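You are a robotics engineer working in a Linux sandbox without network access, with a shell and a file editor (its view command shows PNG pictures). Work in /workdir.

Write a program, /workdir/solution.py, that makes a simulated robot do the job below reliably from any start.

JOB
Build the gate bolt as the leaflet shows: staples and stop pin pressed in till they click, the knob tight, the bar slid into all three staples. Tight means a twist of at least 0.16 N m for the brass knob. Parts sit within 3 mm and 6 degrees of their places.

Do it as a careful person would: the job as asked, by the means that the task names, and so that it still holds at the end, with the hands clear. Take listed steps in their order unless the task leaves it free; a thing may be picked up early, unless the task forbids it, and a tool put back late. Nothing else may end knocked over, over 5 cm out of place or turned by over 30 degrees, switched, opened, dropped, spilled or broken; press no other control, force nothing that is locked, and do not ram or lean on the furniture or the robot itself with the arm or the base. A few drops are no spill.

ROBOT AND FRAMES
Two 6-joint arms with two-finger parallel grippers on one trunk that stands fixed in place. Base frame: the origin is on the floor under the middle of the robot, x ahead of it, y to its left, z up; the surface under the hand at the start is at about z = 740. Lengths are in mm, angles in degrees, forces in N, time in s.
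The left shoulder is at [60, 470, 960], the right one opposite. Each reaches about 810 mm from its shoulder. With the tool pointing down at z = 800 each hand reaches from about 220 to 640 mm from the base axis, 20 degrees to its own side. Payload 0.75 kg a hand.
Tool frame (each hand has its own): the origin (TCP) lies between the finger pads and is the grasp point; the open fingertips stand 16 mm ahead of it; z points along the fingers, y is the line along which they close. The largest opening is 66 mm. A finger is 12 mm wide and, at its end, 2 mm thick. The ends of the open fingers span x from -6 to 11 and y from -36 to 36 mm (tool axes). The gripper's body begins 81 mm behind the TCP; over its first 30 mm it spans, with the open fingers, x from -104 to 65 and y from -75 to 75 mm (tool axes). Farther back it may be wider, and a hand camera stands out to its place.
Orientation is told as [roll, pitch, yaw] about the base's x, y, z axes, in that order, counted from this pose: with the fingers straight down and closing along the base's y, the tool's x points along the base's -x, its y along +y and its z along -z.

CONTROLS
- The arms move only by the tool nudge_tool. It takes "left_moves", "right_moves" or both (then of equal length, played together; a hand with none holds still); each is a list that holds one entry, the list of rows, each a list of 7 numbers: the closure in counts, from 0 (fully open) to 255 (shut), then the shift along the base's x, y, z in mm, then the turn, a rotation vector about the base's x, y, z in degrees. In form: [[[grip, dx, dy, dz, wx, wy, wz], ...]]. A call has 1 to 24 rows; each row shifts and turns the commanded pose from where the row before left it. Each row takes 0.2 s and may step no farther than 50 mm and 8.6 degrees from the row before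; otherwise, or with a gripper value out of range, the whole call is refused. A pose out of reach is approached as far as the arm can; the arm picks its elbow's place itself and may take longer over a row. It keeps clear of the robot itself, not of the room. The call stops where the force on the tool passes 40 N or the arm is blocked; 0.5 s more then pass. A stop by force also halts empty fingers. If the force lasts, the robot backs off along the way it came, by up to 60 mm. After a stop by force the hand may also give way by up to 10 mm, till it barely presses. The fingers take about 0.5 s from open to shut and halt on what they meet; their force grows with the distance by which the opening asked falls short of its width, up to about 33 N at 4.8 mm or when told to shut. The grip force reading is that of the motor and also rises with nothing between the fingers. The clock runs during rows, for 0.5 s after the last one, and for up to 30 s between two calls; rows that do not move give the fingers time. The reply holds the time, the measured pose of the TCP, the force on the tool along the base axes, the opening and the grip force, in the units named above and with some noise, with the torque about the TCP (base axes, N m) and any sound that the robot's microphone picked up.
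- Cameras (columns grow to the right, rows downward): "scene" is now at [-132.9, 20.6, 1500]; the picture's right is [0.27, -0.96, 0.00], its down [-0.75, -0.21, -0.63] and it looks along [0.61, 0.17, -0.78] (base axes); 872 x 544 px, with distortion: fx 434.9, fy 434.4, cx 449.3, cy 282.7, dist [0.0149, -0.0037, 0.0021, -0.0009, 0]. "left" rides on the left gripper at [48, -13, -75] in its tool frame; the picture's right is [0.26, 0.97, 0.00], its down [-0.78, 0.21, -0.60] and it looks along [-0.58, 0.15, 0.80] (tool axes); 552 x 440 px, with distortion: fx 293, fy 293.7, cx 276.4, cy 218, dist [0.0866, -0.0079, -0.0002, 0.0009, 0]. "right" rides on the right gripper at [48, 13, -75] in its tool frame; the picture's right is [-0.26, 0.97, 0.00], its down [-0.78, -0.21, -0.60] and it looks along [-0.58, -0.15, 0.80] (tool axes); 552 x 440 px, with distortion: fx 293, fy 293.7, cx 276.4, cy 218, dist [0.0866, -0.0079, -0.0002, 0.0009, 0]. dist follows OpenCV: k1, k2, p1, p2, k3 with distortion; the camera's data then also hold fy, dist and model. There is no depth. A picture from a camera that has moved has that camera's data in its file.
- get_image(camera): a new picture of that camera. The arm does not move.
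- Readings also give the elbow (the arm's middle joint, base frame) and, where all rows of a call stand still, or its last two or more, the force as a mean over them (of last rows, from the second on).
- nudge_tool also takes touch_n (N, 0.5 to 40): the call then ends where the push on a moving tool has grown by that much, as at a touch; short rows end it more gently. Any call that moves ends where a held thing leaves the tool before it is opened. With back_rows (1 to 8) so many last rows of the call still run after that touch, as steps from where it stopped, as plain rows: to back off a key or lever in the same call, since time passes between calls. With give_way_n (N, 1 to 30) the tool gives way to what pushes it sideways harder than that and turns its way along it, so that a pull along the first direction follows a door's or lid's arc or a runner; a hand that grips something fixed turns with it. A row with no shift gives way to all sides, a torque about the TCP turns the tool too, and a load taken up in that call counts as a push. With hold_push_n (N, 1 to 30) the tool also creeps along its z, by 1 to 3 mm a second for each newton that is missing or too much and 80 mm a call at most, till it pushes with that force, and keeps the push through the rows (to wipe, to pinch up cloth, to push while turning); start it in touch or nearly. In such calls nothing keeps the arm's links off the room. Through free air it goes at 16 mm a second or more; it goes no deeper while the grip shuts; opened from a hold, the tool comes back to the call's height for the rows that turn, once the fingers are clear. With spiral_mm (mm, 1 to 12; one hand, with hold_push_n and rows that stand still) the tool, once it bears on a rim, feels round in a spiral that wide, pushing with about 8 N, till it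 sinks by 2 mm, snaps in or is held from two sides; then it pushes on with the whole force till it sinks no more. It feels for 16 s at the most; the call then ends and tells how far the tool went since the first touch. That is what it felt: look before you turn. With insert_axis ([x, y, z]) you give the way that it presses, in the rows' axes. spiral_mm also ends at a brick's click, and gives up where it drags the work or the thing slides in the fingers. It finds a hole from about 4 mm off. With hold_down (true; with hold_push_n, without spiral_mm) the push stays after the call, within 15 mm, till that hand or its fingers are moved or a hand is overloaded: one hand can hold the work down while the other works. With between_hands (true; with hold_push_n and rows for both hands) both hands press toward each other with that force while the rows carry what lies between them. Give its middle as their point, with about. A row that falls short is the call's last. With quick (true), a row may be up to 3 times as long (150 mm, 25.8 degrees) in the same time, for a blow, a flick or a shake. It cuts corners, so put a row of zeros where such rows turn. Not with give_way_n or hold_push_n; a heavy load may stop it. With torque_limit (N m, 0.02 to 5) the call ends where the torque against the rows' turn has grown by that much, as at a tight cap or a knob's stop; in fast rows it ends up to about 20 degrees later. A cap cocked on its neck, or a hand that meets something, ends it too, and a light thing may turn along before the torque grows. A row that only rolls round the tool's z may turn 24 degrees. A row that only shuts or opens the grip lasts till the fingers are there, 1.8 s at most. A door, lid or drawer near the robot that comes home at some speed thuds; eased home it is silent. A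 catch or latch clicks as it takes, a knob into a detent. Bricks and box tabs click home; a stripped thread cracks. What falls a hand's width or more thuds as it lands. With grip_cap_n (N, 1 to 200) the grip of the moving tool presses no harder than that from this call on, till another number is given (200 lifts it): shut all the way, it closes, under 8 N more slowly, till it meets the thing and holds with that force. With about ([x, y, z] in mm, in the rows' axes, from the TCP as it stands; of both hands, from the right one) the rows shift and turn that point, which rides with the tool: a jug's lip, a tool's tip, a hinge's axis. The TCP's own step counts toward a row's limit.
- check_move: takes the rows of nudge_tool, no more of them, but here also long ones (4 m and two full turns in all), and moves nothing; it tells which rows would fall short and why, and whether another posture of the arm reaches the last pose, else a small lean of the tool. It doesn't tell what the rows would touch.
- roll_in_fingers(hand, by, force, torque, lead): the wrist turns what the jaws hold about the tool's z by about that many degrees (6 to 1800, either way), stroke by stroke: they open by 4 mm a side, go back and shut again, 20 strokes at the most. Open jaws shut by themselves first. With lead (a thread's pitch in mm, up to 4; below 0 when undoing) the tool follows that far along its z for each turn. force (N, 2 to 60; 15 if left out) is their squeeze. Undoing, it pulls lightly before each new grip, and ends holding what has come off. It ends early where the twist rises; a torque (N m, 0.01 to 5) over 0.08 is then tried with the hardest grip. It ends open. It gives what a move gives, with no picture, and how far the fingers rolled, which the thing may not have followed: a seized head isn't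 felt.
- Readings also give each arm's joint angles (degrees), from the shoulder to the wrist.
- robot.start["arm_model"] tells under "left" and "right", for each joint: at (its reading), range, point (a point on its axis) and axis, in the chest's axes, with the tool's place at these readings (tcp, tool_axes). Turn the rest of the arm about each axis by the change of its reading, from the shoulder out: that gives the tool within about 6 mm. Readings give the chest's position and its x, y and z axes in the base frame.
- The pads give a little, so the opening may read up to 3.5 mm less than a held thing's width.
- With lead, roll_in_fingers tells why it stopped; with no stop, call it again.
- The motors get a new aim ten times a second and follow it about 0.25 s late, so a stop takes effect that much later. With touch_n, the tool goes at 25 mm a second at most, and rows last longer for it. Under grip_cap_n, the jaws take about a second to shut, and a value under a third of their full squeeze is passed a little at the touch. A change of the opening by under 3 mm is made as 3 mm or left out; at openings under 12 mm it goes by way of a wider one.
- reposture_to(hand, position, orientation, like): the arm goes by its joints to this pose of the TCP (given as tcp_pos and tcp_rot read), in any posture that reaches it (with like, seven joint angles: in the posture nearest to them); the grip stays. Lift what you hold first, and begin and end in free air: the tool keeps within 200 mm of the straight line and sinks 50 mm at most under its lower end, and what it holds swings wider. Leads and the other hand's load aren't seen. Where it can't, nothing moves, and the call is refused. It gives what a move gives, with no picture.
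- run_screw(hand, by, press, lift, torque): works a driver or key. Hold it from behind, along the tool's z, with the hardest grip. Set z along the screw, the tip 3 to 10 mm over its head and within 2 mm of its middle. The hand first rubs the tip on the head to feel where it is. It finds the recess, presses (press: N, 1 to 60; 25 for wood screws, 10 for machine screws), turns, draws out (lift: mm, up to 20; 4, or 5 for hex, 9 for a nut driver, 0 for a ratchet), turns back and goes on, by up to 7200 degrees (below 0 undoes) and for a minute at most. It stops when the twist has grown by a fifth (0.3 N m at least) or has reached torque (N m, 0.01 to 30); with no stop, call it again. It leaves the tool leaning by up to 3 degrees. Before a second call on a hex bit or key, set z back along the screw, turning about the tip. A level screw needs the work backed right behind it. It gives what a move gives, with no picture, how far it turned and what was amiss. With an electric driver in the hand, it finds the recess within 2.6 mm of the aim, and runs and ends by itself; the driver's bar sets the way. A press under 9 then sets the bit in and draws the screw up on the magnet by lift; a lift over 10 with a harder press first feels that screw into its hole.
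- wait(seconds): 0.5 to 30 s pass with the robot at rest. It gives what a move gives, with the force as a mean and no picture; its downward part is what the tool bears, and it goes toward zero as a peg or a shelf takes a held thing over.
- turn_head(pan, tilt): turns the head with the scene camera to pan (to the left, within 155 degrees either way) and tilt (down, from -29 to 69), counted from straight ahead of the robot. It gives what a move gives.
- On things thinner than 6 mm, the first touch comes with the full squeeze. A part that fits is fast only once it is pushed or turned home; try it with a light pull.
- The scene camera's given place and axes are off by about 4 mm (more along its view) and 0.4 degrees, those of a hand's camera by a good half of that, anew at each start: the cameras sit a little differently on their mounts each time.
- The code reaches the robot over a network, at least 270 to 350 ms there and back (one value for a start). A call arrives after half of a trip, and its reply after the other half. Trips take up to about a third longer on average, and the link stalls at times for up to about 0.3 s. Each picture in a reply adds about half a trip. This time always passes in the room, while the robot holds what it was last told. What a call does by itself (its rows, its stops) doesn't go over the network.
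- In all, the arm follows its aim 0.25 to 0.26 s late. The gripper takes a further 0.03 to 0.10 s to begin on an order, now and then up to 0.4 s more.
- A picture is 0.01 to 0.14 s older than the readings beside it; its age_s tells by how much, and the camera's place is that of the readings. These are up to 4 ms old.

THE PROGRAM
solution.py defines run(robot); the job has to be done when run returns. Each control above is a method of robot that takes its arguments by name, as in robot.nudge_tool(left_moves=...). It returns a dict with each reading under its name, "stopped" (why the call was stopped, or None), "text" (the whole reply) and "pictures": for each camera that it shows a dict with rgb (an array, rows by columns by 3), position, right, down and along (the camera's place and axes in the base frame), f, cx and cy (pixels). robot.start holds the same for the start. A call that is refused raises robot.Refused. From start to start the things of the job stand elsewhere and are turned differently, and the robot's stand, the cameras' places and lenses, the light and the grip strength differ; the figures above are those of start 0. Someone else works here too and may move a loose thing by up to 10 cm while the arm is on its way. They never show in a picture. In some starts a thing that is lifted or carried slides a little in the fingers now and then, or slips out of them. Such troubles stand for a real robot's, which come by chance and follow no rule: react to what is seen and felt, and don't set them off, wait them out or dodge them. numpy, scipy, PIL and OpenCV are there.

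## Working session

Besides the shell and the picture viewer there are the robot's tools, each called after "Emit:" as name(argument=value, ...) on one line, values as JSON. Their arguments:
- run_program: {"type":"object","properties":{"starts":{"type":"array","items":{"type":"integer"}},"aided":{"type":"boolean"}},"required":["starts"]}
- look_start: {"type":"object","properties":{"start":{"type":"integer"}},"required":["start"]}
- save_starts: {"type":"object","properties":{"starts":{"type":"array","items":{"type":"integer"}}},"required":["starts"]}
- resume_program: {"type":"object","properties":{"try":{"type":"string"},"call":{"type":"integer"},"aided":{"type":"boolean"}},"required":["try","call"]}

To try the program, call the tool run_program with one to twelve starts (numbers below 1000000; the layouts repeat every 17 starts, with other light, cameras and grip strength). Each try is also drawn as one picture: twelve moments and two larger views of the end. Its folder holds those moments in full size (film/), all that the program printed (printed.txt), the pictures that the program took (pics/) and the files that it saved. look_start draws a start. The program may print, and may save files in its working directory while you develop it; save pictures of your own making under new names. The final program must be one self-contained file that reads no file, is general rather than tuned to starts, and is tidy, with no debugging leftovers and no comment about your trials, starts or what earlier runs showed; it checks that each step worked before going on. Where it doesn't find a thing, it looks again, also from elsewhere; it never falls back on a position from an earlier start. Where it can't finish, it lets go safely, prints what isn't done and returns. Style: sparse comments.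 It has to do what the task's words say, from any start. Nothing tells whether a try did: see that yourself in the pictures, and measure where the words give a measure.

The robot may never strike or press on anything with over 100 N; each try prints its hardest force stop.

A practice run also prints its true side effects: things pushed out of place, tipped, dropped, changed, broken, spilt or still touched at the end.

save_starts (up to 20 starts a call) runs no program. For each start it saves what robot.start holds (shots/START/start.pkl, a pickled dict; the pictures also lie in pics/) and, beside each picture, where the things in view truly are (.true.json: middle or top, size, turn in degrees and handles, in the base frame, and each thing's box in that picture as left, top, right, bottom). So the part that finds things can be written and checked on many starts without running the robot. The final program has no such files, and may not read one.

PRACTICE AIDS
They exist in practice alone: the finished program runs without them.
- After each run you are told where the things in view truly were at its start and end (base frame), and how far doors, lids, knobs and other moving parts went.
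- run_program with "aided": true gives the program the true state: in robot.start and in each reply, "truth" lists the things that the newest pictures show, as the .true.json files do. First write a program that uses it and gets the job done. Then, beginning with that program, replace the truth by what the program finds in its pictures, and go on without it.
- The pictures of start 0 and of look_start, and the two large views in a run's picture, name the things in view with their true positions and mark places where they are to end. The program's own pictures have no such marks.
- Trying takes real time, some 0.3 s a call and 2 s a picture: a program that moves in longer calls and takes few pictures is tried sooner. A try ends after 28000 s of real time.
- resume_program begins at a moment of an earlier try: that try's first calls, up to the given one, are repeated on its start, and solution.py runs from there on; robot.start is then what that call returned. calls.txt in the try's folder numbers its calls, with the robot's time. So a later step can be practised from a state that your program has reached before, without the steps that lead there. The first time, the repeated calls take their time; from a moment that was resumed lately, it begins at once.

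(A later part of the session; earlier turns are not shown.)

```bash
cd /workdir && ls && wc -l src/*.py && cat build.sh && cat src/l_build.py
```

```text
I
L
S
__pycache__
arm1.py
ba.py
build.sh
chk.py
crop.py
data
dev.py
final_054.py
kin.py
lib0.py
log.txt
mont.py
pics
plot.py
runs
shots
smoke.py
solution.py
src
src_c10
src_c11
src_c12
src_c4
src_c5
src_c6
src_c7
src_c8
src_c9
src_old
start0
t1.pkl
t1.py
t2.pkl
t2.py
t3.pkl
t3.py
t4.py
t5.py
t8.pkl
v
vis0.py
vis1.py
   157 src/a_geom.py
    72 src/b_shapes.py
   211 src/c_vision.py
    88 src/d_calib.py
   238 src/e_arm.py
   155 src/f_room.py
   139 src/h_find.py
   298 src/i_survey.py
   296 src/j_job.py
   145 src/k_board.py
   390 src/l_build.py
  2189 total
#!/bin/bash
# build.sh dev | final
cd /workdir
if [ "$1" = dev ]; then printf "import sys;sys.path.insert(0,'/workdir')\nfrom dev import *\ndef run(robot):go(robot$2)\n" > solution.py
else cat src/*.py > solution.py; fi
python3 smoke.py


# Twists on the knob beyond the wrist's own friction, in N m: the one aimed at and the least that counts as tight.
FIRM, TIGHT = 0.28, 0.19


class Job(Staging):
    def __init__(self, robot):
        super().__init__(robot)
        self.todo, self.built, self.troubled = list(self.steps()), {}, False
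        self.destined, self.wipes = (None, None), 0

    def over(self, seat, height):
        return shift(z=height) @ self.board.pose @ seat @ inv(self.builder.hold)

    def sight(self):
        arm = self.builder
        view = arm.look()
        self.see_hold(arm, view)
        self.see_board(view.without(placed(arm.part.shape, view.tool @ arm.hold), 4))

    def insert(self, seat, touch, enough, deep, floor=-10):
        """Lowers the held part into its seat. The heights above the seat are: first contact, safe to let go, lowest aim
        and lowest possible. The camera judges depth least well, so further tries go nearer and farther."""
        arm = self.builder
        arm.travel(self.over(seat, touch + 28), self.things)
        for offset in (0, 1.6, -1.6, 0, 3.2, -3.2):
            arm.settle(self.over(seat, touch + 10), 2, 3)
            self.sight()
            if min(arm.ease(self.over(seat, enough)), self.leeway(self.over(seat, enough), arm.opening)) < -5:
                raise Trouble(f'the {arm.part.name} has swung too far in the fingers')
            point = apply(arm.hold, (0, 0, arm.part.lo[:, 2].min()))
            ray = (apply(arm.tool, point) - apply(arm.tool, MOUNT[arm.hand][:3, 3])) * [1, 1, 0]
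            aside = pose(offset * ray / norm(ray))
            arm.settle(aside @ self.over(seat, touch + 3), 0.7, 1.5, point)
            if floor < deep + arm.creep(aside @ self.over(seat, deep), point) < enough:
                return
            arm.rise(10)
        raise Trouble(f'the {arm.part.name} does not go in')

    def build_in(self, part, seat):
        """Counts a part as belonging to the board from now on."""
        self.things = self.besides(part)
        self.built[seat[0, 3], part.name] = part, seat
        self.reshape_board()

    def reshape_board(self):
        self.board.reshape(BOARD + [piece for part, seat in self.built.values() for piece in placed(part.shape, seat)])

    def put_in(self, part, seats, heights):
        seat = self.fetch(part, seats, seats)
        if seat is None:
            return self.seat_of(part, seats)
        self.destined = part, seat
        self.insert(seat, *heights)
        self.release(self.builder)
        self.builder.rise(25, 15)
        return seat

    def lay_plate(self, name, x):
        part = self.named(name)[0]
        seat = self.put_in(part, [shift(x) @ turn(z=yaw) for yaw in (0, 180)], (8.6, 3.3, 0))
        self.locate(part)
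        if self.seat_of(part, [seat, seat @ turn(z=180)]) is None:
            raise Trouble(f'the {name} does not lie on its pegs')
        self.build_in(part, seat)

    def stand_in(self, name, seats, heights):
        def effort(part):
            if self.seat_of(part, seats) is not None:
                return 0
            return norm(part.centre - shoulder(self.builder.hand)) + 300 * (not self.plan_mount(part, self.seatings(part, seats)))

        part = min(self.named(name), key=effort)
        self.build_in(part, self.put_in(part, seats, heights))

    def fit_staple(self, x):
        if (x, 'staple') not in self.built:
            self.stand_in('staple', [shift(x, 0, 5) @ turn(z=yaw) for yaw in (0, 180)], (16, 12, 7))
        self.press_home('staple', x)

    def fit_pin(self):
        if (PIN_X, 'pin') not in self.built:
            self.stand_in('pin', [shift(PIN_X) @ turn(z=yaw) for yaw in range(0, 360, 15)], (14, 9.5, 5))
        self.press_home('pin', PIN_X)

    def press(self, place, hardest):
        """Presses with the shut fingers on a place of the board until something clicks.
        Returns how high above it they then are, and whether it did click."""
        arm, top = self.builder, apply(self.board.pose, place)
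        G = self.plan_touch(arm, top)
        if G is None:
            raise Trouble('there is no room to press')
        point, relative = apply(inv(G), top), inv(self.board.pose) @ G
        self.shunned.append(shift(z=5) @ G)
        self.use(arm).open_to(0)
        arm.travel(shift(z=40) @ G, self.things)
        self.see_board(arm.look())
        G = self.board.pose @ relative
        arm.settle(shift(z=12) @ G, 1.0, 2, point)
        arm.creep(shift(z=1.5) @ G, point)
        free, before = arm.bias, len(self.sounds)
        for force in range(7, hardest + 1, 6):
            here = shift(z=-arm.miss(G, point)[2]) @ G
            aim = arm.trim(here, point, np.array([2, 2, 1, 3, 3, 3])) + arm.lean(-force * EZ, point)
            if arm.send([(arm.aim + aim) / 2, aim], still=4) or self.sounds[before:] or arm.miss(G, point)[2] > 4:
                break
        height = -arm.miss(G, point)[2]
        arm.relax(free)
        arm.rise(30)
        return height, any('snap' in sound or 'click' in sound for sound in self.sounds[before:])

    def press_home(self, name, x, tries=3):
        """A part that does not click may be home already; then its height tells."""
        part, seat = self.built[x, name]
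        for n in range(4):
            height, clicked = self.press(apply(seat, (0, 0, part.hi[:, 2].max())), 37 if name == 'pin' else 25 + 3 * n)
            if clicked or (n + 1 >= tries and -3 < height < 1.2):
                return
        if height < 0:
            self.lost.append(part.at(self.board.pose @ self.built.pop((x, name))[1]))
            self.reshape_board()
        raise Trouble(f'the {name} does not click home')

    def start_bar(self):
        """Guides the bar through the first staple, its nose down on the plate, until the plate can bear it."""
        arm, bar = self.builder, self.named('bar')[0]
        at = lambda x, height, y=0: self.over(shift(x, y, 11) @ turn(y=2), height)
        if self.fetch(bar, [shift(-163, 0, 11)], [shift(x, 0, 11) for x in range(-140, 50, 3)]) is None:
            return
        arm.travel(at(-163, 40), self.things)
        arm.settle(at(-163, 16), 1.5, 2.5)
        self.sight()
        nose, way = apply(arm.hold, (87, 0, 0)), self.board.pose[:3, 0]
        arm.settle(at(-163, 6), 0.8, 1.0, nose)
        for y in (0, 0, 0.8, -0.8, 1.6, -1.6):
            arm.settle(at(-161, 2.6, y), 0.7, 0.7, nose)
            if arm.creep(at(-136, 2.6, y), nose, 2.5, way) < 6:
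                break
        else:
            arm.settle(at(-165, 3), 1.5, 1.5, nose)
            raise Trouble('the bar does not enter the staple')
        try:
            for x, height in ((-116, 1.8), (-98, 1.2), (-80, 0.8)):
                arm.creep(at(x, height, y), TIP, 5, way)
        finally:
            self.release(arm)
        arm.rise(40)
        self.see_bar(bar, BORE)

    def see_bar(self, bar, feature):
        """Measures by its bore or its knob how far the bar is slid in."""
        x, views = (inv(self.board.pose) @ bar.pose)[0, 3], []
        for _ in range(2):
            views.append(self.view_of(self.builder, apply(bar.pose, (BORE_X, 0, 6)), unlike=views))
        self.see_board(*[view.without(placed(BAR + feature, bar.pose), 3) for view in views])
        B = self.board.pose
        A = adjoint(pose(r=B[:3, :3]))
        doubt = A @ np.diag([4, 0.8, 0.1, 0.1, 0.1, 0.1]) ** 2 @ A.T
        found = best_fit(fit(views, feature, B @ shift(x + d, 0, 11), doubt, (7, 5, 3, 2)) for d in (0, 5, -5, 10, -10))
        if found.score < 0.45:
            raise Trouble('the bar is not where it was put')
        bar.pose = found.pose
        return (inv(B) @ bar.pose)[0, 3]

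    def slide(self, bar, stroke):
        """Pushes the bar at one end with the shut fingers, so that it finds its own way through the staples."""
        arm, way = self.builder, self.board.pose[:3, 0] * np.sign(stroke)
        end = apply(bar.pose, (-95 * np.sign(stroke), 0, -1.5))
        options = []
        for sign, tilt in itertools.product((1, -1), range(-16, 33, 8)):
            across = np.cross(EZ, way)
            G = grasp(end, rot(-across * tilt) @ -EZ, across * sign)
            lead = ((apply(G, PUSHER) - end) @ way).max()
            options.append((pose(-way * (lead + 5)) @ G, 1 - abs(tilt - 10) / 60))
        ends = lambda G: (G, pose(way * (abs(stroke) + 5)) @ G)
        choice = best_of(options, lambda o: o[1] * min(arm.ease(*ends(o[0])), 14),
                         lambda o: o[1] * (8 + min(self.leeway(G, 0, bar) for G in ends(o[0]))))
        if choice is None:
            raise Trouble('the bar is out of reach')
        G = choice[0]
        arm.open_to(0)
        arm.travel(shift(z=30) @ G, self.things)
        with self.trying(G):
            self.reach_down(arm, G)
        free = arm.bias
        bar.pose = pose(way * (arm.shove(G, way, abs(stroke) + 5) - 5)) @ bar.pose
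        arm.bias = free
        arm.follow(arm.line(pose(-5 * way) @ arm.tool))
        arm.rise(30)

    def slide_home(self, feature):
        bar, extra, last = self.named('bar')[0], 0, 0
        for n in range(7):
            stroke = BAR_X - self.see_bar(bar, feature)
            if abs(stroke) < 1 + 0.2 * n:
                return
            extra, last = min(extra + abs(stroke) / 2, 1.5) if stroke * last > 0 else 0, stroke
            self.slide(bar, stroke + (0.8 + extra) * np.sign(stroke))
        raise Trouble('the bar does not slide home')

    def bore(self):
        return inv(self.board.pose) @ self.named('bar')[0].pose @ shift(BORE_X, 0, 6)

    def fit_knob(self):
        knob = self.named('knob')[0]
        if self.knob_height(knob) > 8.5:
            self.put_in(knob, [self.bore() @ turn(z=yaw) for yaw in range(0, 360, 15)], (7, 6.85, 3, 4))
            if self.knob_height(knob) > 8.5:
                raise Trouble('the knob does not stand in the bore')
        self.tighten(knob)
        if self.knob_height(knob) > 2.5:
            raise Trouble('the knob is not down on the bar')

    def knob_height(self, knob):
        """Measures how high the knob stands in the bore. Out of it, its height counts as endless."""
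        bar, seat, views = self.named('bar')[0], self.board.pose @ self.bore(), []
        while len(views) < 4 and norm(knob.centre - seat[:3, 3]) < 30:
            for _ in range(2):
                views.append(self.view_of(self.builder, apply(seat, (0, 0, 20)), unlike=views))
            self.see_board(*[view.without(bar.solid + knob.solid, 3) for view in views[-2:]])
            found = best_fit(fit(views[-2:], KNOB, seat @ shift(z=z), [2.5, 2.5, 3, 3, 3, 0.1]) for z in (0, 5))
            off = untwist(inv(seat) @ found.pose)
            if found.score > 0.6 and norm(off[:2]) < 6 and norm(off[3:5]) < 12 and off[2] > -2.5:
                knob.pose, bar.pose = found.pose, bar.pose @ shift(off[0])
                return off[2]
        return np.inf

    def twist_reading(self):
        return self.builder.reply[self.builder.hand + '_moment'][2]

    def tighten(self, knob):
        """Screws the knob in from above, a wrist's turn at a time."""
        arm, frictions = self.builder, []
        spin, middle = SIDE[arm.hand] * np.eye(6)[5], np.zeros(3)
        seat = (self.board.pose @ self.bore())[2, 3]
        for _ in range(14):
            G = pose(apply(knob.pose, (0, 0, 10)) + TIP[2] * EZ, DOWN[:3, :3])
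            if arm.ease(G @ turn(z=-arm.joints(G) @ spin)) < 0:
                raise Trouble('the knob is out of reach')
            G = G @ turn(z=-158 - arm.joints(G) @ spin)
            arm.open_to(44)
            if norm(arm.miss(G, middle)[:3]) > 8:
                arm.travel(shift(z=30) @ G, self.things)
            else:
                arm.follow(arm.sweep(arm.q - (158 + arm.q @ spin) * spin))
            arm.settle(G, 0.7, 1.2, middle)
            arm.send([arm.aim + 3 * spin], still=3)
            frictions.append(self.twist_reading())
            arm.open_to(0)
            if not 21 < arm.opening < 29:
                raise Trouble('the grip on the knob failed')
            arm.send([arm.aim + arm.lean(-4 * EZ)])
            start, borne = arm.q @ spin, self.turn_knob(spin, np.median(frictions))
            knob.pose = shift(z=max(seat - knob.pose[2, 3], (start - arm.q @ spin) / 360)) @ knob.pose
            if borne > TIGHT:
                break
        else:
            raise Trouble('the knob does not get tight')
        print(f'The knob bore a twist of {borne:.2f} N m.')
        arm.open_to(44)
        arm.rise(40)

    def turn_knob(self, spin, friction):
        """One stroke, in small steps once the knob resists. Returns the greatest twist that it bore."""
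        arm, peak, small = self.builder, 0, 0
        while arm.aim @ spin < 155 and peak < FIRM:
            if small:
                arm.send([arm.aim + spin], still=4)
                small -= 1
                peak = max(peak, self.twist_reading() - friction)
            else:
                stopped = arm.send([arm.aim + a * spin for a in np.arange(4, min(80, 160 - arm.aim @ spin), 4)], torque_limit=0.1)
                small = 18 * bool(stopped or self.twist_reading() - friction > 0.11)
            if arm.opening < 21:
                raise Trouble('the knob has left the fingers')
            if small == 1 and peak > TIGHT:
                break
        return peak

    def attempt(self, step, *args):
        for _ in range(10):
            try:
                if self.troubled:
                    self.recover()
                return step(*args)
            except (Trouble, self.robot.Refused) as trouble:
                print(f'Trying again, as {trouble}.')
                self.troubled = True
        raise Trouble('it went wrong too often')

    def recover(self):
        for arm in self.arms:
            self.let_go(arm)
        if self.surveyed:
            before = self.board.pose
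            self.review()
            for part in self.things:
                if part.carry and (abs(apply(inv(before), part.centre) - 25 * EZ) < (150, 58, 25)).all():
                    part.pose = self.board.pose @ inv(before) @ part.pose
            try:
                self.seek(*map(copy.copy, self.lost))
            except Trouble:
                if self.built and any(part.name in SMALL for part in self.lost) and not self.feel_seat():
                    self.wipe()
                raise
        self.troubled = False

    def feel_seat(self):
        """A small part that was lost over its seat may have dropped into it. Then it clicks home under the fingers."""
        part, seat = self.destined
        clicked = part in self.lost and self.press(apply(seat, (0, 0, part.hi[:, 2].max())), 25)[1]
        if clicked:
            self.lost.remove(part)
            self.build_in(part, seat)
        return clicked

    def wipe(self):
        """Steel does not show on steel, so whatever may lie on the plates is pushed off them, each time in another direction."""
        side, self.wipes = (0, 1, -1)[self.wipes % 3], self.wipes + 1
        if side:
            strokes = [((x, -33 * side, 12), (x, 47 * side, 12)) for x in np.linspace(-77.5, 124.5, 10)]
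        else:
            first = max([x + 22 for x, name in self.built if name == 'staple'], default=-95)
            strokes = [((first, y, 12), (140, y, 12)) for y in (9, -9)]
        for stroke in strokes:
            self.brush(*apply(self.board.pose, np.array(stroke)))

    def brush(self, start, end):
        """Draws the shut fingers from one point to another, if there is room, until they meet resistance."""
        arm, length = self.use(self.builder), norm(end - start)
        way = (end - start) / length
        path = lambda grip: [pose(way * d) @ grip.pose for d in np.arange(0, length + 1, 8)]
        grip = best_of([grip for across in (way, np.cross(EZ, way)) for grip in grips(start, -EZ, across, 0, LEANS[:7], (0,))],
                       lambda grip: grip.weight * min(arm.ease(*path(grip)[::2]), 10),
                       lambda grip: grip.weight * min(self.leeway(G, 0) for G in path(grip)))
        if grip:
            arm.open_to(0)
            arm.travel(shift(z=25) @ grip.pose, self.things)
            with contextlib.suppress(Trouble):
                self.reach_down(arm, grip.pose)
                for G in path(grip)[1:]:
                    arm.follow(arm.line(G, 4))
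                    if arm.miss(G)[:3] @ way > 4:
                        break
            arm.rise(25)

    def steps(self):
        yield 'find the board', self.survey
        yield 'find the parts', self.seek
        yield 'choose an arm', self.choose_builder
        yield 'bring the board within reach', self.bring_board
        yield 'lay the back plate on its pegs', self.lay_plate, 'back plate', -10
        yield 'lay the keeper plate on its pegs', self.lay_plate, 'keeper plate', 102
        for n, x in enumerate(STAPLE_X, 1):
            yield f'press staple {n} in', self.fit_staple, x
        yield 'start the bar', self.start_bar
        yield 'slide the bar in', self.slide_home, BORE
        yield 'screw the knob in', self.fit_knob
        yield 'bring the bar back to its place', self.slide_home, placed(KNOB, shift(BORE_X, 0, 6))
        yield 'press the stop pin in', self.fit_pin

    def build(self):
        while self.todo:
            self.attempt(*self.todo[0][1:])
            self.todo.pop(0)
            if any('pop' in sound for sound in self.sounds):
                self.todo[:0] = [(f'press the {name} home again', self.press_home, name, x, 1)
                                 for x, name in self.built if name in SMALL]
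            for memory in (self.sounds, self.shunned, self.fruitless):
                memory.clear()

    def withdraw(self):
        for arm in self.arms:
            try:
                self.let_go(arm)
                self.park(arm)
            except (Trouble, self.robot.Refused) as trouble:
                print(f'The {arm.hand} hand is not parked, as {trouble}.')


def run(robot):
    job = Job(robot)
    try:
        job.build()
        print('The gate bolt is built.')
    except Exception as trouble:
        print(f'Giving up, as {trouble}. Not done:', ', '.join(step[0] for step in job.todo) + '.')
    finally:
        job.withdraw()
```

```bash
cd /workdir && cat src/j_job.py
```

```text
def plain_grips(part):
    """Grips from above on a part as it happens to lie, and how to set it down so that it falls onto its usual side."""
    X, found = apply(part.pose, part.corners), []
    for axis, askew, aside in itertools.product(part.pose[:3, :3].T, (0, 20, -20), (0, 12, -12)):
        across = rot(askew * EZ) @ np.r_[axis[:2], 0] / (norm(axis[:2]) + 1e-9)
        width = np.ptp(X @ across)
        point = np.r_[part.centre[:2], max(part.centre[2] - 2, X[:, 2].max() - 11)] + aside * np.cross(EZ, across)
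        if norm(axis[:2]) > 0.6 and width < 50 and part.gaps(point + 2 * EZ + np.outer(range(-25, 26), across)).min() < 0:
            weight = (0.4 - width / 250 - abs(askew) / 200) * (0.5 if aside else 1)
            found += [grip._replace(pose=inv(part.pose) @ grip.pose)
                      for grip in grips(point, -EZ, across, width, LEANS, (6, 3.5), weight, 3)]
    up = part.lying[:3, :3] @ part.pose[2, :3]
    tilt, axis = angle(up, EZ), np.cross(up, EZ)
    landing = pose(r=axis / (norm(axis) + 1e-9) * min(tilt, max(tilt - 42, 15))) @ part.lying if tilt < 120 else turn(x=180)
    return found, shift(z=1 - apply(landing, part.corners)[:, 2].min()) @ landing


class Handling(Survey):
    """One arm builds. The other only brings things within its reach."""

    def __init__(self, robot):
        super().__init__(robot)
        self.shunned = collections.deque(maxlen=4)

    @contextlib.contextmanager
    def trying(self, M):
        """A pose at which something goes wrong is shunned for a while."""
        self.shunned.append(M)
        yield
        self.shunned.pop()

    def leeway(self, M, opening, part=None):
        """How much room the hand has at a pose and on its way down to it. Zero is the least that will do."""
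        if any(max(gap(M, other)) < 6 for other in self.shunned):
            return -10
        things = self.besides(part)
        tips = clearance(spread([above(M, z) for z in (2, 12)], finger_points(opening)), things, table=False)
        return min(3 * (tips - 1.5), clearance(spread([M, above(M, 30)], BODY), things) - 7)

    def see_hold(self, arm, view):
        """Measures how the part sits in the fingers. They keep it centred, but it can slide and swing between them."""
        M, tips = view.tool @ arm.hold, view.tool @ pose(TIP)
        A = adjoint(pose(tips[:3, 3] - M[:3, 3], tips[:3, :3]))
        if arm.part.name in LEANING:
            rounds, doubt, enough = [[(0, 0, 0)]], [1.5, 0.4, 1.5, 1, 3, 1], 0.35
        else:
            rounds, doubt, enough = [[(0, 0, swing) for swing in (0, 8, -8, 16, -16)]], [2.5, 0.4, 2.5, 1, 8, 1], 0.58
        for slips in rounds + [itertools.product((0, 4, -4), (0, 4, -4), (0, 12, -12, 24, -24))]:
            starts = [tips @ shift(x, 0, z) @ turn(y=swing) @ inv(tips) @ M for x, z, swing in slips]
            found = max((fit([view], arm.part.shape, start, A @ np.diag(doubt) ** 2 @ A.T) for start in starts),
                        key=lambda found: found.score - 0.005 * gap(found.pose, M)[1])
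            if found.score > enough:
                arm.hold = inv(view.tool) @ found.pose
                return
            enough = max(enough, 0.6)
        raise Trouble(f'the {arm.part.name} has slid in the fingers')

    def reach_down(self, arm, G):
        arm.settle(above(G, 14), 1.5, 3)
        if arm.creep(above(G, 1), TIP, 4.5, (G - above(G, 1))[:3, 3]) > 1.5:
            raise Trouble('something is in the way of the fingers')
        arm.settle(G, 1.0, 0.8)

    def pick(self, arm, part, grip, landing):
        self.use(arm).open_to(grip.opening)
        arm.travel(above(part.pose @ grip.pose, 38), self.things)
        with self.trying(part.pose @ grip.pose):
            self.confirm(arm.look(), part)
            G = part.pose @ grip.pose
            self.reach_down(arm, G)
            off = untwist(pose(-TIP) @ inv(arm.tool) @ G @ pose(TIP)) * [1, 0, 1, 0, 1, 0]
            arm.open_to(0)
            if not max(grip.width - 4.5 if landing is part.lying else 0, EMPTY) < arm.opening < grip.width + 2:
                raise Trouble(f'the grip on the {part.name} failed')
        arm.part, arm.hold = part, pose(TIP) @ twist(off) @ pose(-TIP) @ inv(grip.pose)
        arm.taken = grip, landing
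        self.things.remove(part)
        if part.name == 'bar':
            self.unthread(arm)
        arm.rise(35)

    def unthread(self, arm):
        """Draws the held bar back until no staple is over it."""
        X = apply(inv(self.board.pose) @ arm.tool @ arm.hold, arm.part.skin)
        if (abs(X - (STAPLE_X[0], 0, 11)) < (14, 10, 10)).all(1).any():
            way = -self.board.pose[:3, 0]
            level = shift(z=self.board.pose[2, 3] + 13 - apply(arm.tool, arm.hold[:3, 3])[2]) @ arm.tool
            arm.creep(pose(way * (X[:, 0].max() - STAPLE_X[0] + 13)) @ level, TIP, 5, way)

    def release(self, arm, by=9):
        part, arm.part = arm.part, None
        part.pose = arm.tool @ arm.hold
        self.things.append(part)
        arm.open_to(arm.opening + by)

    def put_down(self, arm, place, by=9):
        part, G = arm.part, place @ arm.taken[1] @ inv(arm.hold)
        arm.travel(shift(z=25) @ G, self.things)
        arm.settle(shift(z=5) @ G, 2, 2)
        arm.creep(G)
        self.release(arm, by)
        part.pose = place @ part.lying
        if arm.taken[1] is not part.lying:
            arm.rise(0, 22)
        arm.rise(35)

    def seatings(self, part, seats):
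        """The pairs of grip and seat with which the builder can put a part in, each with its merit."""
        arm, found = self.builder, []
        for grip, seat in itertools.product(part.mount, seats):
            G = shift(z=4) @ self.board.pose @ seat @ grip.pose
            ease = min(arm.ease(G, shift(z=30) @ G), 18)
            if ease > 0:
                found.append((min(ease, self.leeway(G, grip.width + 8, part)), grip, seat))
        return [option for option in found if option[0] > 0]

    def plan_mount(self, part, seatings):
        """The seating whose grip also takes the part from where it lies."""
        return best_of(seatings, lambda o: o[1].weight * min(o[0], self.builder.ease(part.pose @ o[1].pose) - 2),
                       lambda o: o[1].weight * self.leeway(part.pose @ o[1].pose, o[1].opening, part))

    def takes(self, part):
        """The ways to take a part with either arm: their merit, the arm, the grip and the pose in which to set it down."""
        plain, landing = plain_grips(part)
        options = [(grip, part.lying) for grip in part.carry]
        options += [(grip, landing) for grip in plain if angle((landing @ grip.pose)[:3, 2], -EZ) < 55]
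        found = []
        for arm, (grip, landing) in itertools.product(self.arms, options):
            ease = min(arm.ease(part.pose @ grip.pose), 16)
            if ease > 0:
                found.append((min(ease, self.leeway(part.pose @ grip.pose, grip.opening, part)), arm, grip, landing))
        return sorted((take for take in found if take[0] > 0), key=lambda take: -take[0] * take[2].weight)[:16]

    def plan_move(self, part, takes, ready=(), keep_free=()):
        """One of the takes and a free place on the table, if `ready` grips are given a place where the builder can use one."""
        others = self.besides(part)
        near = lambda arm, x, y: abs(x + 1j * y - flat(shoulder(arm.hand))) < 720
        places = [pose((x, y, TABLE), (0, 0, yaw)) for x in range(295, 600, 22) for y in range(-660, 661, 22)
                  if any(near(take[1], x, y) for take in takes) and (near(self.builder, x, y) or not ready)
                  for yaw in range(0, 360, 30)]
        usable = lambda M: [(self.builder.ease(M @ grip.pose) - 4, grip) for grip in ready]
        places = [(M, max([min(ease, 16) for ease, _ in usable(M @ part.lying)], default=16)) for M in places]
        places = [place for place in places if place[1] > 0]

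        @functools.cache
        def room(k):
            M = places[k][0] @ part.lying
            free = self.free_space(apply(M, part.skin), [*others, *keep_free]) - 12
            if free <= 0 or not ready:
                return free
            return min(free, max(self.leeway(M @ grip.pose, grip.opening, part) for ease, grip in usable(M) if ease > 0))

        def weight(grip, k):
            return grip.weight / (1 + gap(places[k][0], part.pose)[0] / 2000)

        def bound(option):
            (merit, arm, grip, landing), k = option
            return weight(grip, k) * min(merit, places[k][1], arm.ease(places[k][0] @ landing @ grip.pose))

        def exact(option):
            (_, _, grip, landing), k = option
            if room(k) <= 0:
                return 0
            return weight(grip, k) * min(room(k), self.leeway(places[k][0] @ landing @ grip.pose, grip.width + 9, part))

        choice = best_of(itertools.product(takes, range(len(places))), bound, exact)
        return choice and (*choice[0][1:], places[choice[1]][0])

    def move(self, part, ready, keep_free=()):
        """Lays a part where it suits the `ready` grips, else nearer to the builder, else just out of the way."""
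        takes = self.takes(part)
        if not takes:
            self.drag(part)
            return True
        plan = self.plan_move(part, takes, ready, keep_free)
        if not plan and all(take[1] is not self.builder for take in takes):
            plan = self.plan_move(part, takes, part.carry[:20:2], keep_free)
        if not plan and keep_free:
            plan = self.plan_move(part, takes, (), keep_free)
        if plan:
            arm, grip, landing, place = plan
            self.pick(arm, part, grip, landing)
            self.put_down(arm, place)
        return bool(plan)

    def plan_touch(self, arm, top, part=None, way=(0, 0, 0)):
        """A pose with the shut fingers on a point, from which they can go a way, as upright as the arm and the room allow."""
        options = []
        for yaw, tilt in itertools.product(range(0, 360, 30), (0, 8, -8, 16, -16, 24, -24, 32, -32)):
            x, y, z = (rot(yaw * EZ) @ rot(tilt * EX)).T
            G = grasp(top - 4 * np.sign(tilt) * y, -z, x)
            if arm.ease(G, pose(way) @ G) > 0:
                options.append((G, 1 - abs(tilt) / 50))
        choice = best_of(options, lambda o: o[1] * min(arm.ease(o[0]), 18) / (1 + norm(arm.solve(o[0]) - arm.q) / 2000),
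                         lambda o: o[1] * self.leeway(shift(z=5) @ o[0], 0, part))
        return choice and choice[0]

    def drag(self, part):
        """Draws a part that no grip can take into the open, under the shut fingers."""
        arm, X = self.nearer_arm(part.centre), apply(part.pose, part.skin)
        near = X[norm((X - part.centre)[:, :2], axis=1) < 25]
        top = np.r_[part.centre[:2], near[:, 2].max()]
        room = lambda X: min(self.free_space(X, self.besides(part)), 30)
        way = max((rot(a * EZ) @ EX * 40 for a in range(0, 360, 20)),
                  key=lambda way: 2 * room(X + way / 4) + room(near + way) + room(X + way))
        G = self.plan_touch(arm, top, part, way)
        if G is None:
            raise Trouble(f'the fingers find no hold on the {part.name}')
        point = apply(inv(G), top)
        self.use(arm).open_to(0)
        arm.travel(shift(z=30) @ G, self.things)
        arm.settle(shift(z=8) @ G, 1, 2, point)
        arm.creep(shift(z=-3) @ G, point)
        arm.send([arm.aim + q - arm.q + arm.lean(-9 * EZ, point) for q in [arm.q] + arm.line(pose(way) @ arm.tool, 3)], still=2)
        part.pose = pose(0.45 * way) @ part.pose
        arm.rise(35)

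    def turn_over(self, bar):
        """No grip can turn a bar that lies on its bore far enough, so it is tipped off the side of the board or the rack."""
        def bound(option):
            (merit, arm, grip, landing), place, below = option
            G = place @ landing @ grip.pose
            return grip.weight * min(merit, arm.ease(G, pose(below.mean(0) - place[:3, 3]) @ G))

        def exact(option):
            (_, _, grip, landing), place, below = option
            return grip.weight * min(self.free_space(below, self.besides(bar)), self.leeway(place @ landing @ grip.pose, 50, bar))

        edges = [support.pose @ turn(z=side) @ shift(x, *support.hi[0, 1:]) for support in self.blocks()
                 for side in (0, 180) for x in (0, 25, -25)]
        choice = best_of([(take, edge @ shift(y=5) @ turn(z=yaw), apply(edge, lattice(-100, 100, 15, 55, -15, -14)))
                          for take in self.takes(bar) for edge in edges for yaw in (0, 180)], bound, exact)
        if choice:
            (_, arm, grip, landing), place, below = choice
            self.pick(arm, bar, grip, landing)
            self.put_down(arm, place, 32)
            bar.pose = pose(((below.mean(0) + place[:3, 3]) / 2 * [1, 1, 0] + TABLE * EZ), place[:3, :3]) @ bar.lying
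        return bool(choice)

    def make_room(self, part):
        """Takes another part away from where both arms reach. If there is none, the part itself is shifted."""
        inside = [other for other in self.besides(part) if other.carry and MIDWAY.distance(apply(other.pose, other.skin)) < 10]
        for other in sorted(inside, key=lambda other: norm(other.centre - MIDWAY.centre)):
            self.locate(other)
            if self.takes(other) and self.move(other, other.mount[:2], [MIDWAY]):
                return
        self.drag(part)

    def seat_of(self, part, seats):
        """The seat in which a part stands, perhaps not yet all the way down."""
        for seat in seats:
            off = untwist(inv(self.board.pose @ seat) @ part.pose)
            upright = norm(off[3:]) < (4 if part.name in LEANING else 14)
            if upright and norm(off[:2]) < 3 and off[2] < (2.5 if part.name in LEANING else 9):
                return seat

    def fetch(self, part, seats, done):
        """Takes a part in the builder's hand, if need be after laying it elsewhere. Returns the seat that suits the grip,
        or nothing if the part turns out to be in one of the places in `done`."""
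        seatings = sorted(self.seatings(part, seats), key=lambda option: -option[0] * option[1].weight)
        if not seatings:
            raise Trouble(f'the place of the {part.name} is out of reach')
        for _ in range(8):
            self.locate(part)
            if self.seat_of(part, done) is not None:
                return None
            plan = self.plan_mount(part, seatings)
            if plan:
                self.pick(self.builder, part, plan[1], part.lying)
                return plan[2]
            if part.name == 'bar' and part.pose[2, 2] < -0.9 and self.turn_over(part):
                continue
            if not self.move(part, list({id(grip): grip for _, grip, _ in seatings}.values())[:3]):
                self.make_room(part)
        raise Trouble(f'there is no good grip on the {part.name}')

    def let_go(self, arm):
        """Leaves a hand empty and clear of the things: what it still holds is laid on the table."""
        arm.send([], still=3)
        part = arm.part
        if part and arm.opening > EMPTY:
            arm.rise(30)
            part.pose = arm.tool @ arm.hold
            plan = self.plan_move(part, [(16, arm, *arm.taken)])
            if not plan:
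                raise Trouble(f'there is no room to lay the {part.name} down')
            self.put_down(arm, plan[3])
        elif part:
            part.pose, arm.part = part.laid_at((arm.tool @ arm.hold)[:, 3]).pose, None
            self.lost.append(part)
        if arm.tip[2] < TABLE + 85:
            if arm.opening > EMPTY:
                arm.open_to(arm.opening + 9)
            arm.rise(45)
```

```bash
cd /workdir && cat src/f_room.py
```

```text
class Thing:
    """`lying` is its usual pose on a point of the table and `odd` lists the others.
    `carry` lists grips to move it with, `mount` those to build it in with."""

    def __init__(self, name, shape, lying=np.eye(4), carry=(), mount=None, odd=()):
        self.name, self.lying, self.odd, self.pose = name, lying, list(odd), lying
        self.carry, self.mount, self.mark = carry, mount or carry, None
        self.reshape(shape)

    def reshape(self, shape):
        self.shape = shape
        solids = [X for X, material in shape if material not in ('hole', 'steel')]
        self.lo, self.hi = np.array([X.min(0) for X in solids]), np.array([X.max(0) for X in solids])
        self.middle = (self.lo.min(0) + self.hi.max(0)) / 2
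        self.radius, self.corners = norm(self.hi.max(0) - self.middle), np.concatenate(solids)
        self.skin = np.concatenate([lattice(*np.c_[lo, hi].ravel(), 12) for lo, hi in zip(self.lo, self.hi)])

    @property
    def centre(self):
        return apply(self.pose, self.middle)

    @property
    def solid(self):
        return placed(self.shape, self.pose)

    def at(self, M):
        other = copy.copy(self)
        other.pose = M
        return other

    def laid_at(self, point, yaw=0):
        return self.at(pose((*point[:2], TABLE), (0, 0, yaw)) @ self.lying)

    def showing(self, M):
        """Its shape as it shows in a pose. Steep faces of the bar mirror the table and give no edge."""
        if self.name != 'bar':
            return self.shape
        return BAR_BODY + [piece for normal, pieces in BAR_FACES if M[2, :3] @ normal > 0.35 for piece in pieces]

    def gaps(self, X):
        X = apply(inv(self.pose), X)[:, None]
        out = np.maximum(self.lo - X, X - self.hi)
        return (norm(np.maximum(out, 0), axis=2) + np.minimum(out.max(2), 0)).min(1)

    def distance(self, X, horizon=60):
        return self.gaps(X[norm(X - self.centre, axis=1) < self.radius + horizon]).min(initial=horizon)

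    def surroundings(self, margin=15):
        """Points that have to be in view to see the whole of it."""
        X = apply(self.pose, box(*np.c_[self.lo.min(0), self.hi.max(0)].ravel())) - self.centre
        return self.centre + np.r_[X * [1 + margin / self.radius, 1 + margin / self.radius, 1], X / 4]


def spread(poses, X):
    poses = np.reshape(poses, (-1, 4, 4))
    return (np.einsum('pij,nj->pni', poses[:, :3, :3], X) + poses[:, None, :3, 3]).reshape(-1, 3)


def finger_points(opening):
    return np.concatenate([FINGER * [1, s, 1] + [0, s * opening / 2, 0] for s in (1, -1)])


def clearance(X, things, table=True):
    return min([X[:, 2].min() - TABLE if table else 60] + [thing.distance(X) for thing in things])


def grasp(point, approach, closing):
    """The tool's pose with the ends of the fingers at a point."""
    z = np.asarray(approach, float) / norm(approach)
    y = closing - z * (z @ closing)
    R = np.c_[np.cross(y, z), y, z] / [norm(y), norm(y), 1]
    return pose(point - R @ TIP, R)


def above(G, height):
    """A pose from which the open fingers come down to G without moving sideways."""
    up = EZ - G[:3, 1] * G[2, 1]
    return pose(up * height / norm(up)) @ G


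def aimed(hand, point, distance, yaw, lean, tilt):
    """The tool's pose at which its camera sees a point just beyond the fingertips."""
    camera = MOUNT[hand][:3, 3]
    ray = 0.25 * EX - camera / norm(camera)
    R = rot(yaw * EZ) @ rot(lean * EX) @ rot(tilt * EY) @ DOWN[:3, :3]
    return pose(point - R @ (camera + ray * distance / norm(ray)), R)


Grip = collections.namedtuple('Grip', 'pose width opening weight')


def grips(point, down, across, width, tilts, margins=(8, 4.5), weight=1.0, rise=0.0):
    """Grips across a part. A leaning tool is set higher by `rise` times the sine of its lean."""
    return [Grip(grasp(point - down * rise * abs(np.sin(tilt * RAD)), rot(across * tilt) @ down, across * sign), width,
                 min(width + 2 * margin, WIDEST), weight * (1 - abs(tilt) / 70) * (1 if margin == margins[0] else 0.8))
            for tilt in tilts for sign in (1, -1) for margin in margins]


def slanted(point, width):
    """The grip on a lying part that leaves the hand clear of the board once the part stands upright."""
    approach = rot(40 * EY) @ EX
    G = grasp(point, approach, np.cross(EX, approach))
    return [Grip(G, width, width + 16, 1), Grip(G, width, width + 9, 0.8)]


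def plate_grips(x, across, width):
    return grips((x, 0, 1), -EZ, across, width, (0, 8, -8, 16, -16, 24, -24), (8,), 1 - abs(x) / 25, 4.9)


def bar_grips(x):
    return grips((x, 0, -1.5), -EZ, EY, 18, (0, 10, -10, 20, -20, 30, -30), (7, 4.5), rise=4.9)


def on_side(height, middle):
    return shift(z=height) @ turn(y=90) @ shift(z=-middle)


def small_grips(*spots):
    return [grip for point, across, width, weight in spots
            for grip in grips(point, EX, across, width, LEANS, weight=weight, rise=3)]


LEANS = (0, 12, -12, 24, -24, 36, -36, 48, -48)
KINDS = {thing.name: thing for thing in (
    Thing('board', BOARD, shift(z=BOARD_H)),
    Thing('rack', RACK),
    Thing('rest', REST),
    Thing('back plate', BACK, carry=[grip for x in (0, 10, -10) for grip in plate_grips(x, EY, 54)]),
    Thing('keeper plate', KEEPER, carry=plate_grips(0, EY, 54) + plate_grips(0, EX, 52)),
    Thing('bar', BAR, shift(z=6), bar_grips(0), odd=[shift(z=9) @ turn(x=90)]),
    Thing('knob', KNOB, on_side(13, 12.8),
          small_grips(((7.5, 0, 21), EY, 26, 1), ((5, 0, 3), EY, 15, 0.5), ((3, 0, 12.8), EZ, 39.6, 0.3)),
          slanted((2.5, 0, 18.5), 26), [shift(z=32.6) @ DOWN]),
    Thing('staple', STAPLE, on_side(7, 1.1),
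          small_grips(((4.5, 0, 8), EY, 32, 1), ((4, 0, 15.7), EZ, 5, 0.5), *[((4, y, 6), EY, 6, 0.45) for y in (13, -13)]),
          slanted((0, 0, 9), 32), [shift(z=18.2) @ DOWN, shift(z=16) @ turn(x=90), shift(z=16)]),
    Thing('pin', PIN, on_side(8, 3), small_grips(((5, 0, 8), EY, 15.5, 1), ((4, 0, -7), EY, 5.7, 0.45), ((3, 0, 3), EZ, 34, 0.3)),
          slanted((2, 0, 7), 15.5), [shift(z=13.8)]))}
ROBOT = Thing('robot', [(box(0, 188, -700, 700, 700, 842), 'metal')]
              + [(box(0, 203, y - 90, y + 90, 700, 900), 'metal') for y in (-470, 470)])
MIDWAY = Thing('midway', [(box(270, 450, -90, 90, TABLE, TABLE + 20), 'green')])


def best_of(options, bound, exact):
    """The option whose exact merit is highest and above zero. `bound` is a quick upper limit of that merit."""
    top, choice = 0, None
    for limit, option in sorted(((bound(option), option) for option in options), key=lambda pair: -pair[0]):
        if limit <= top:
            break
        merit = min(limit, exact(option))
        if merit > top:
            top, choice = merit, option
    return choice
```

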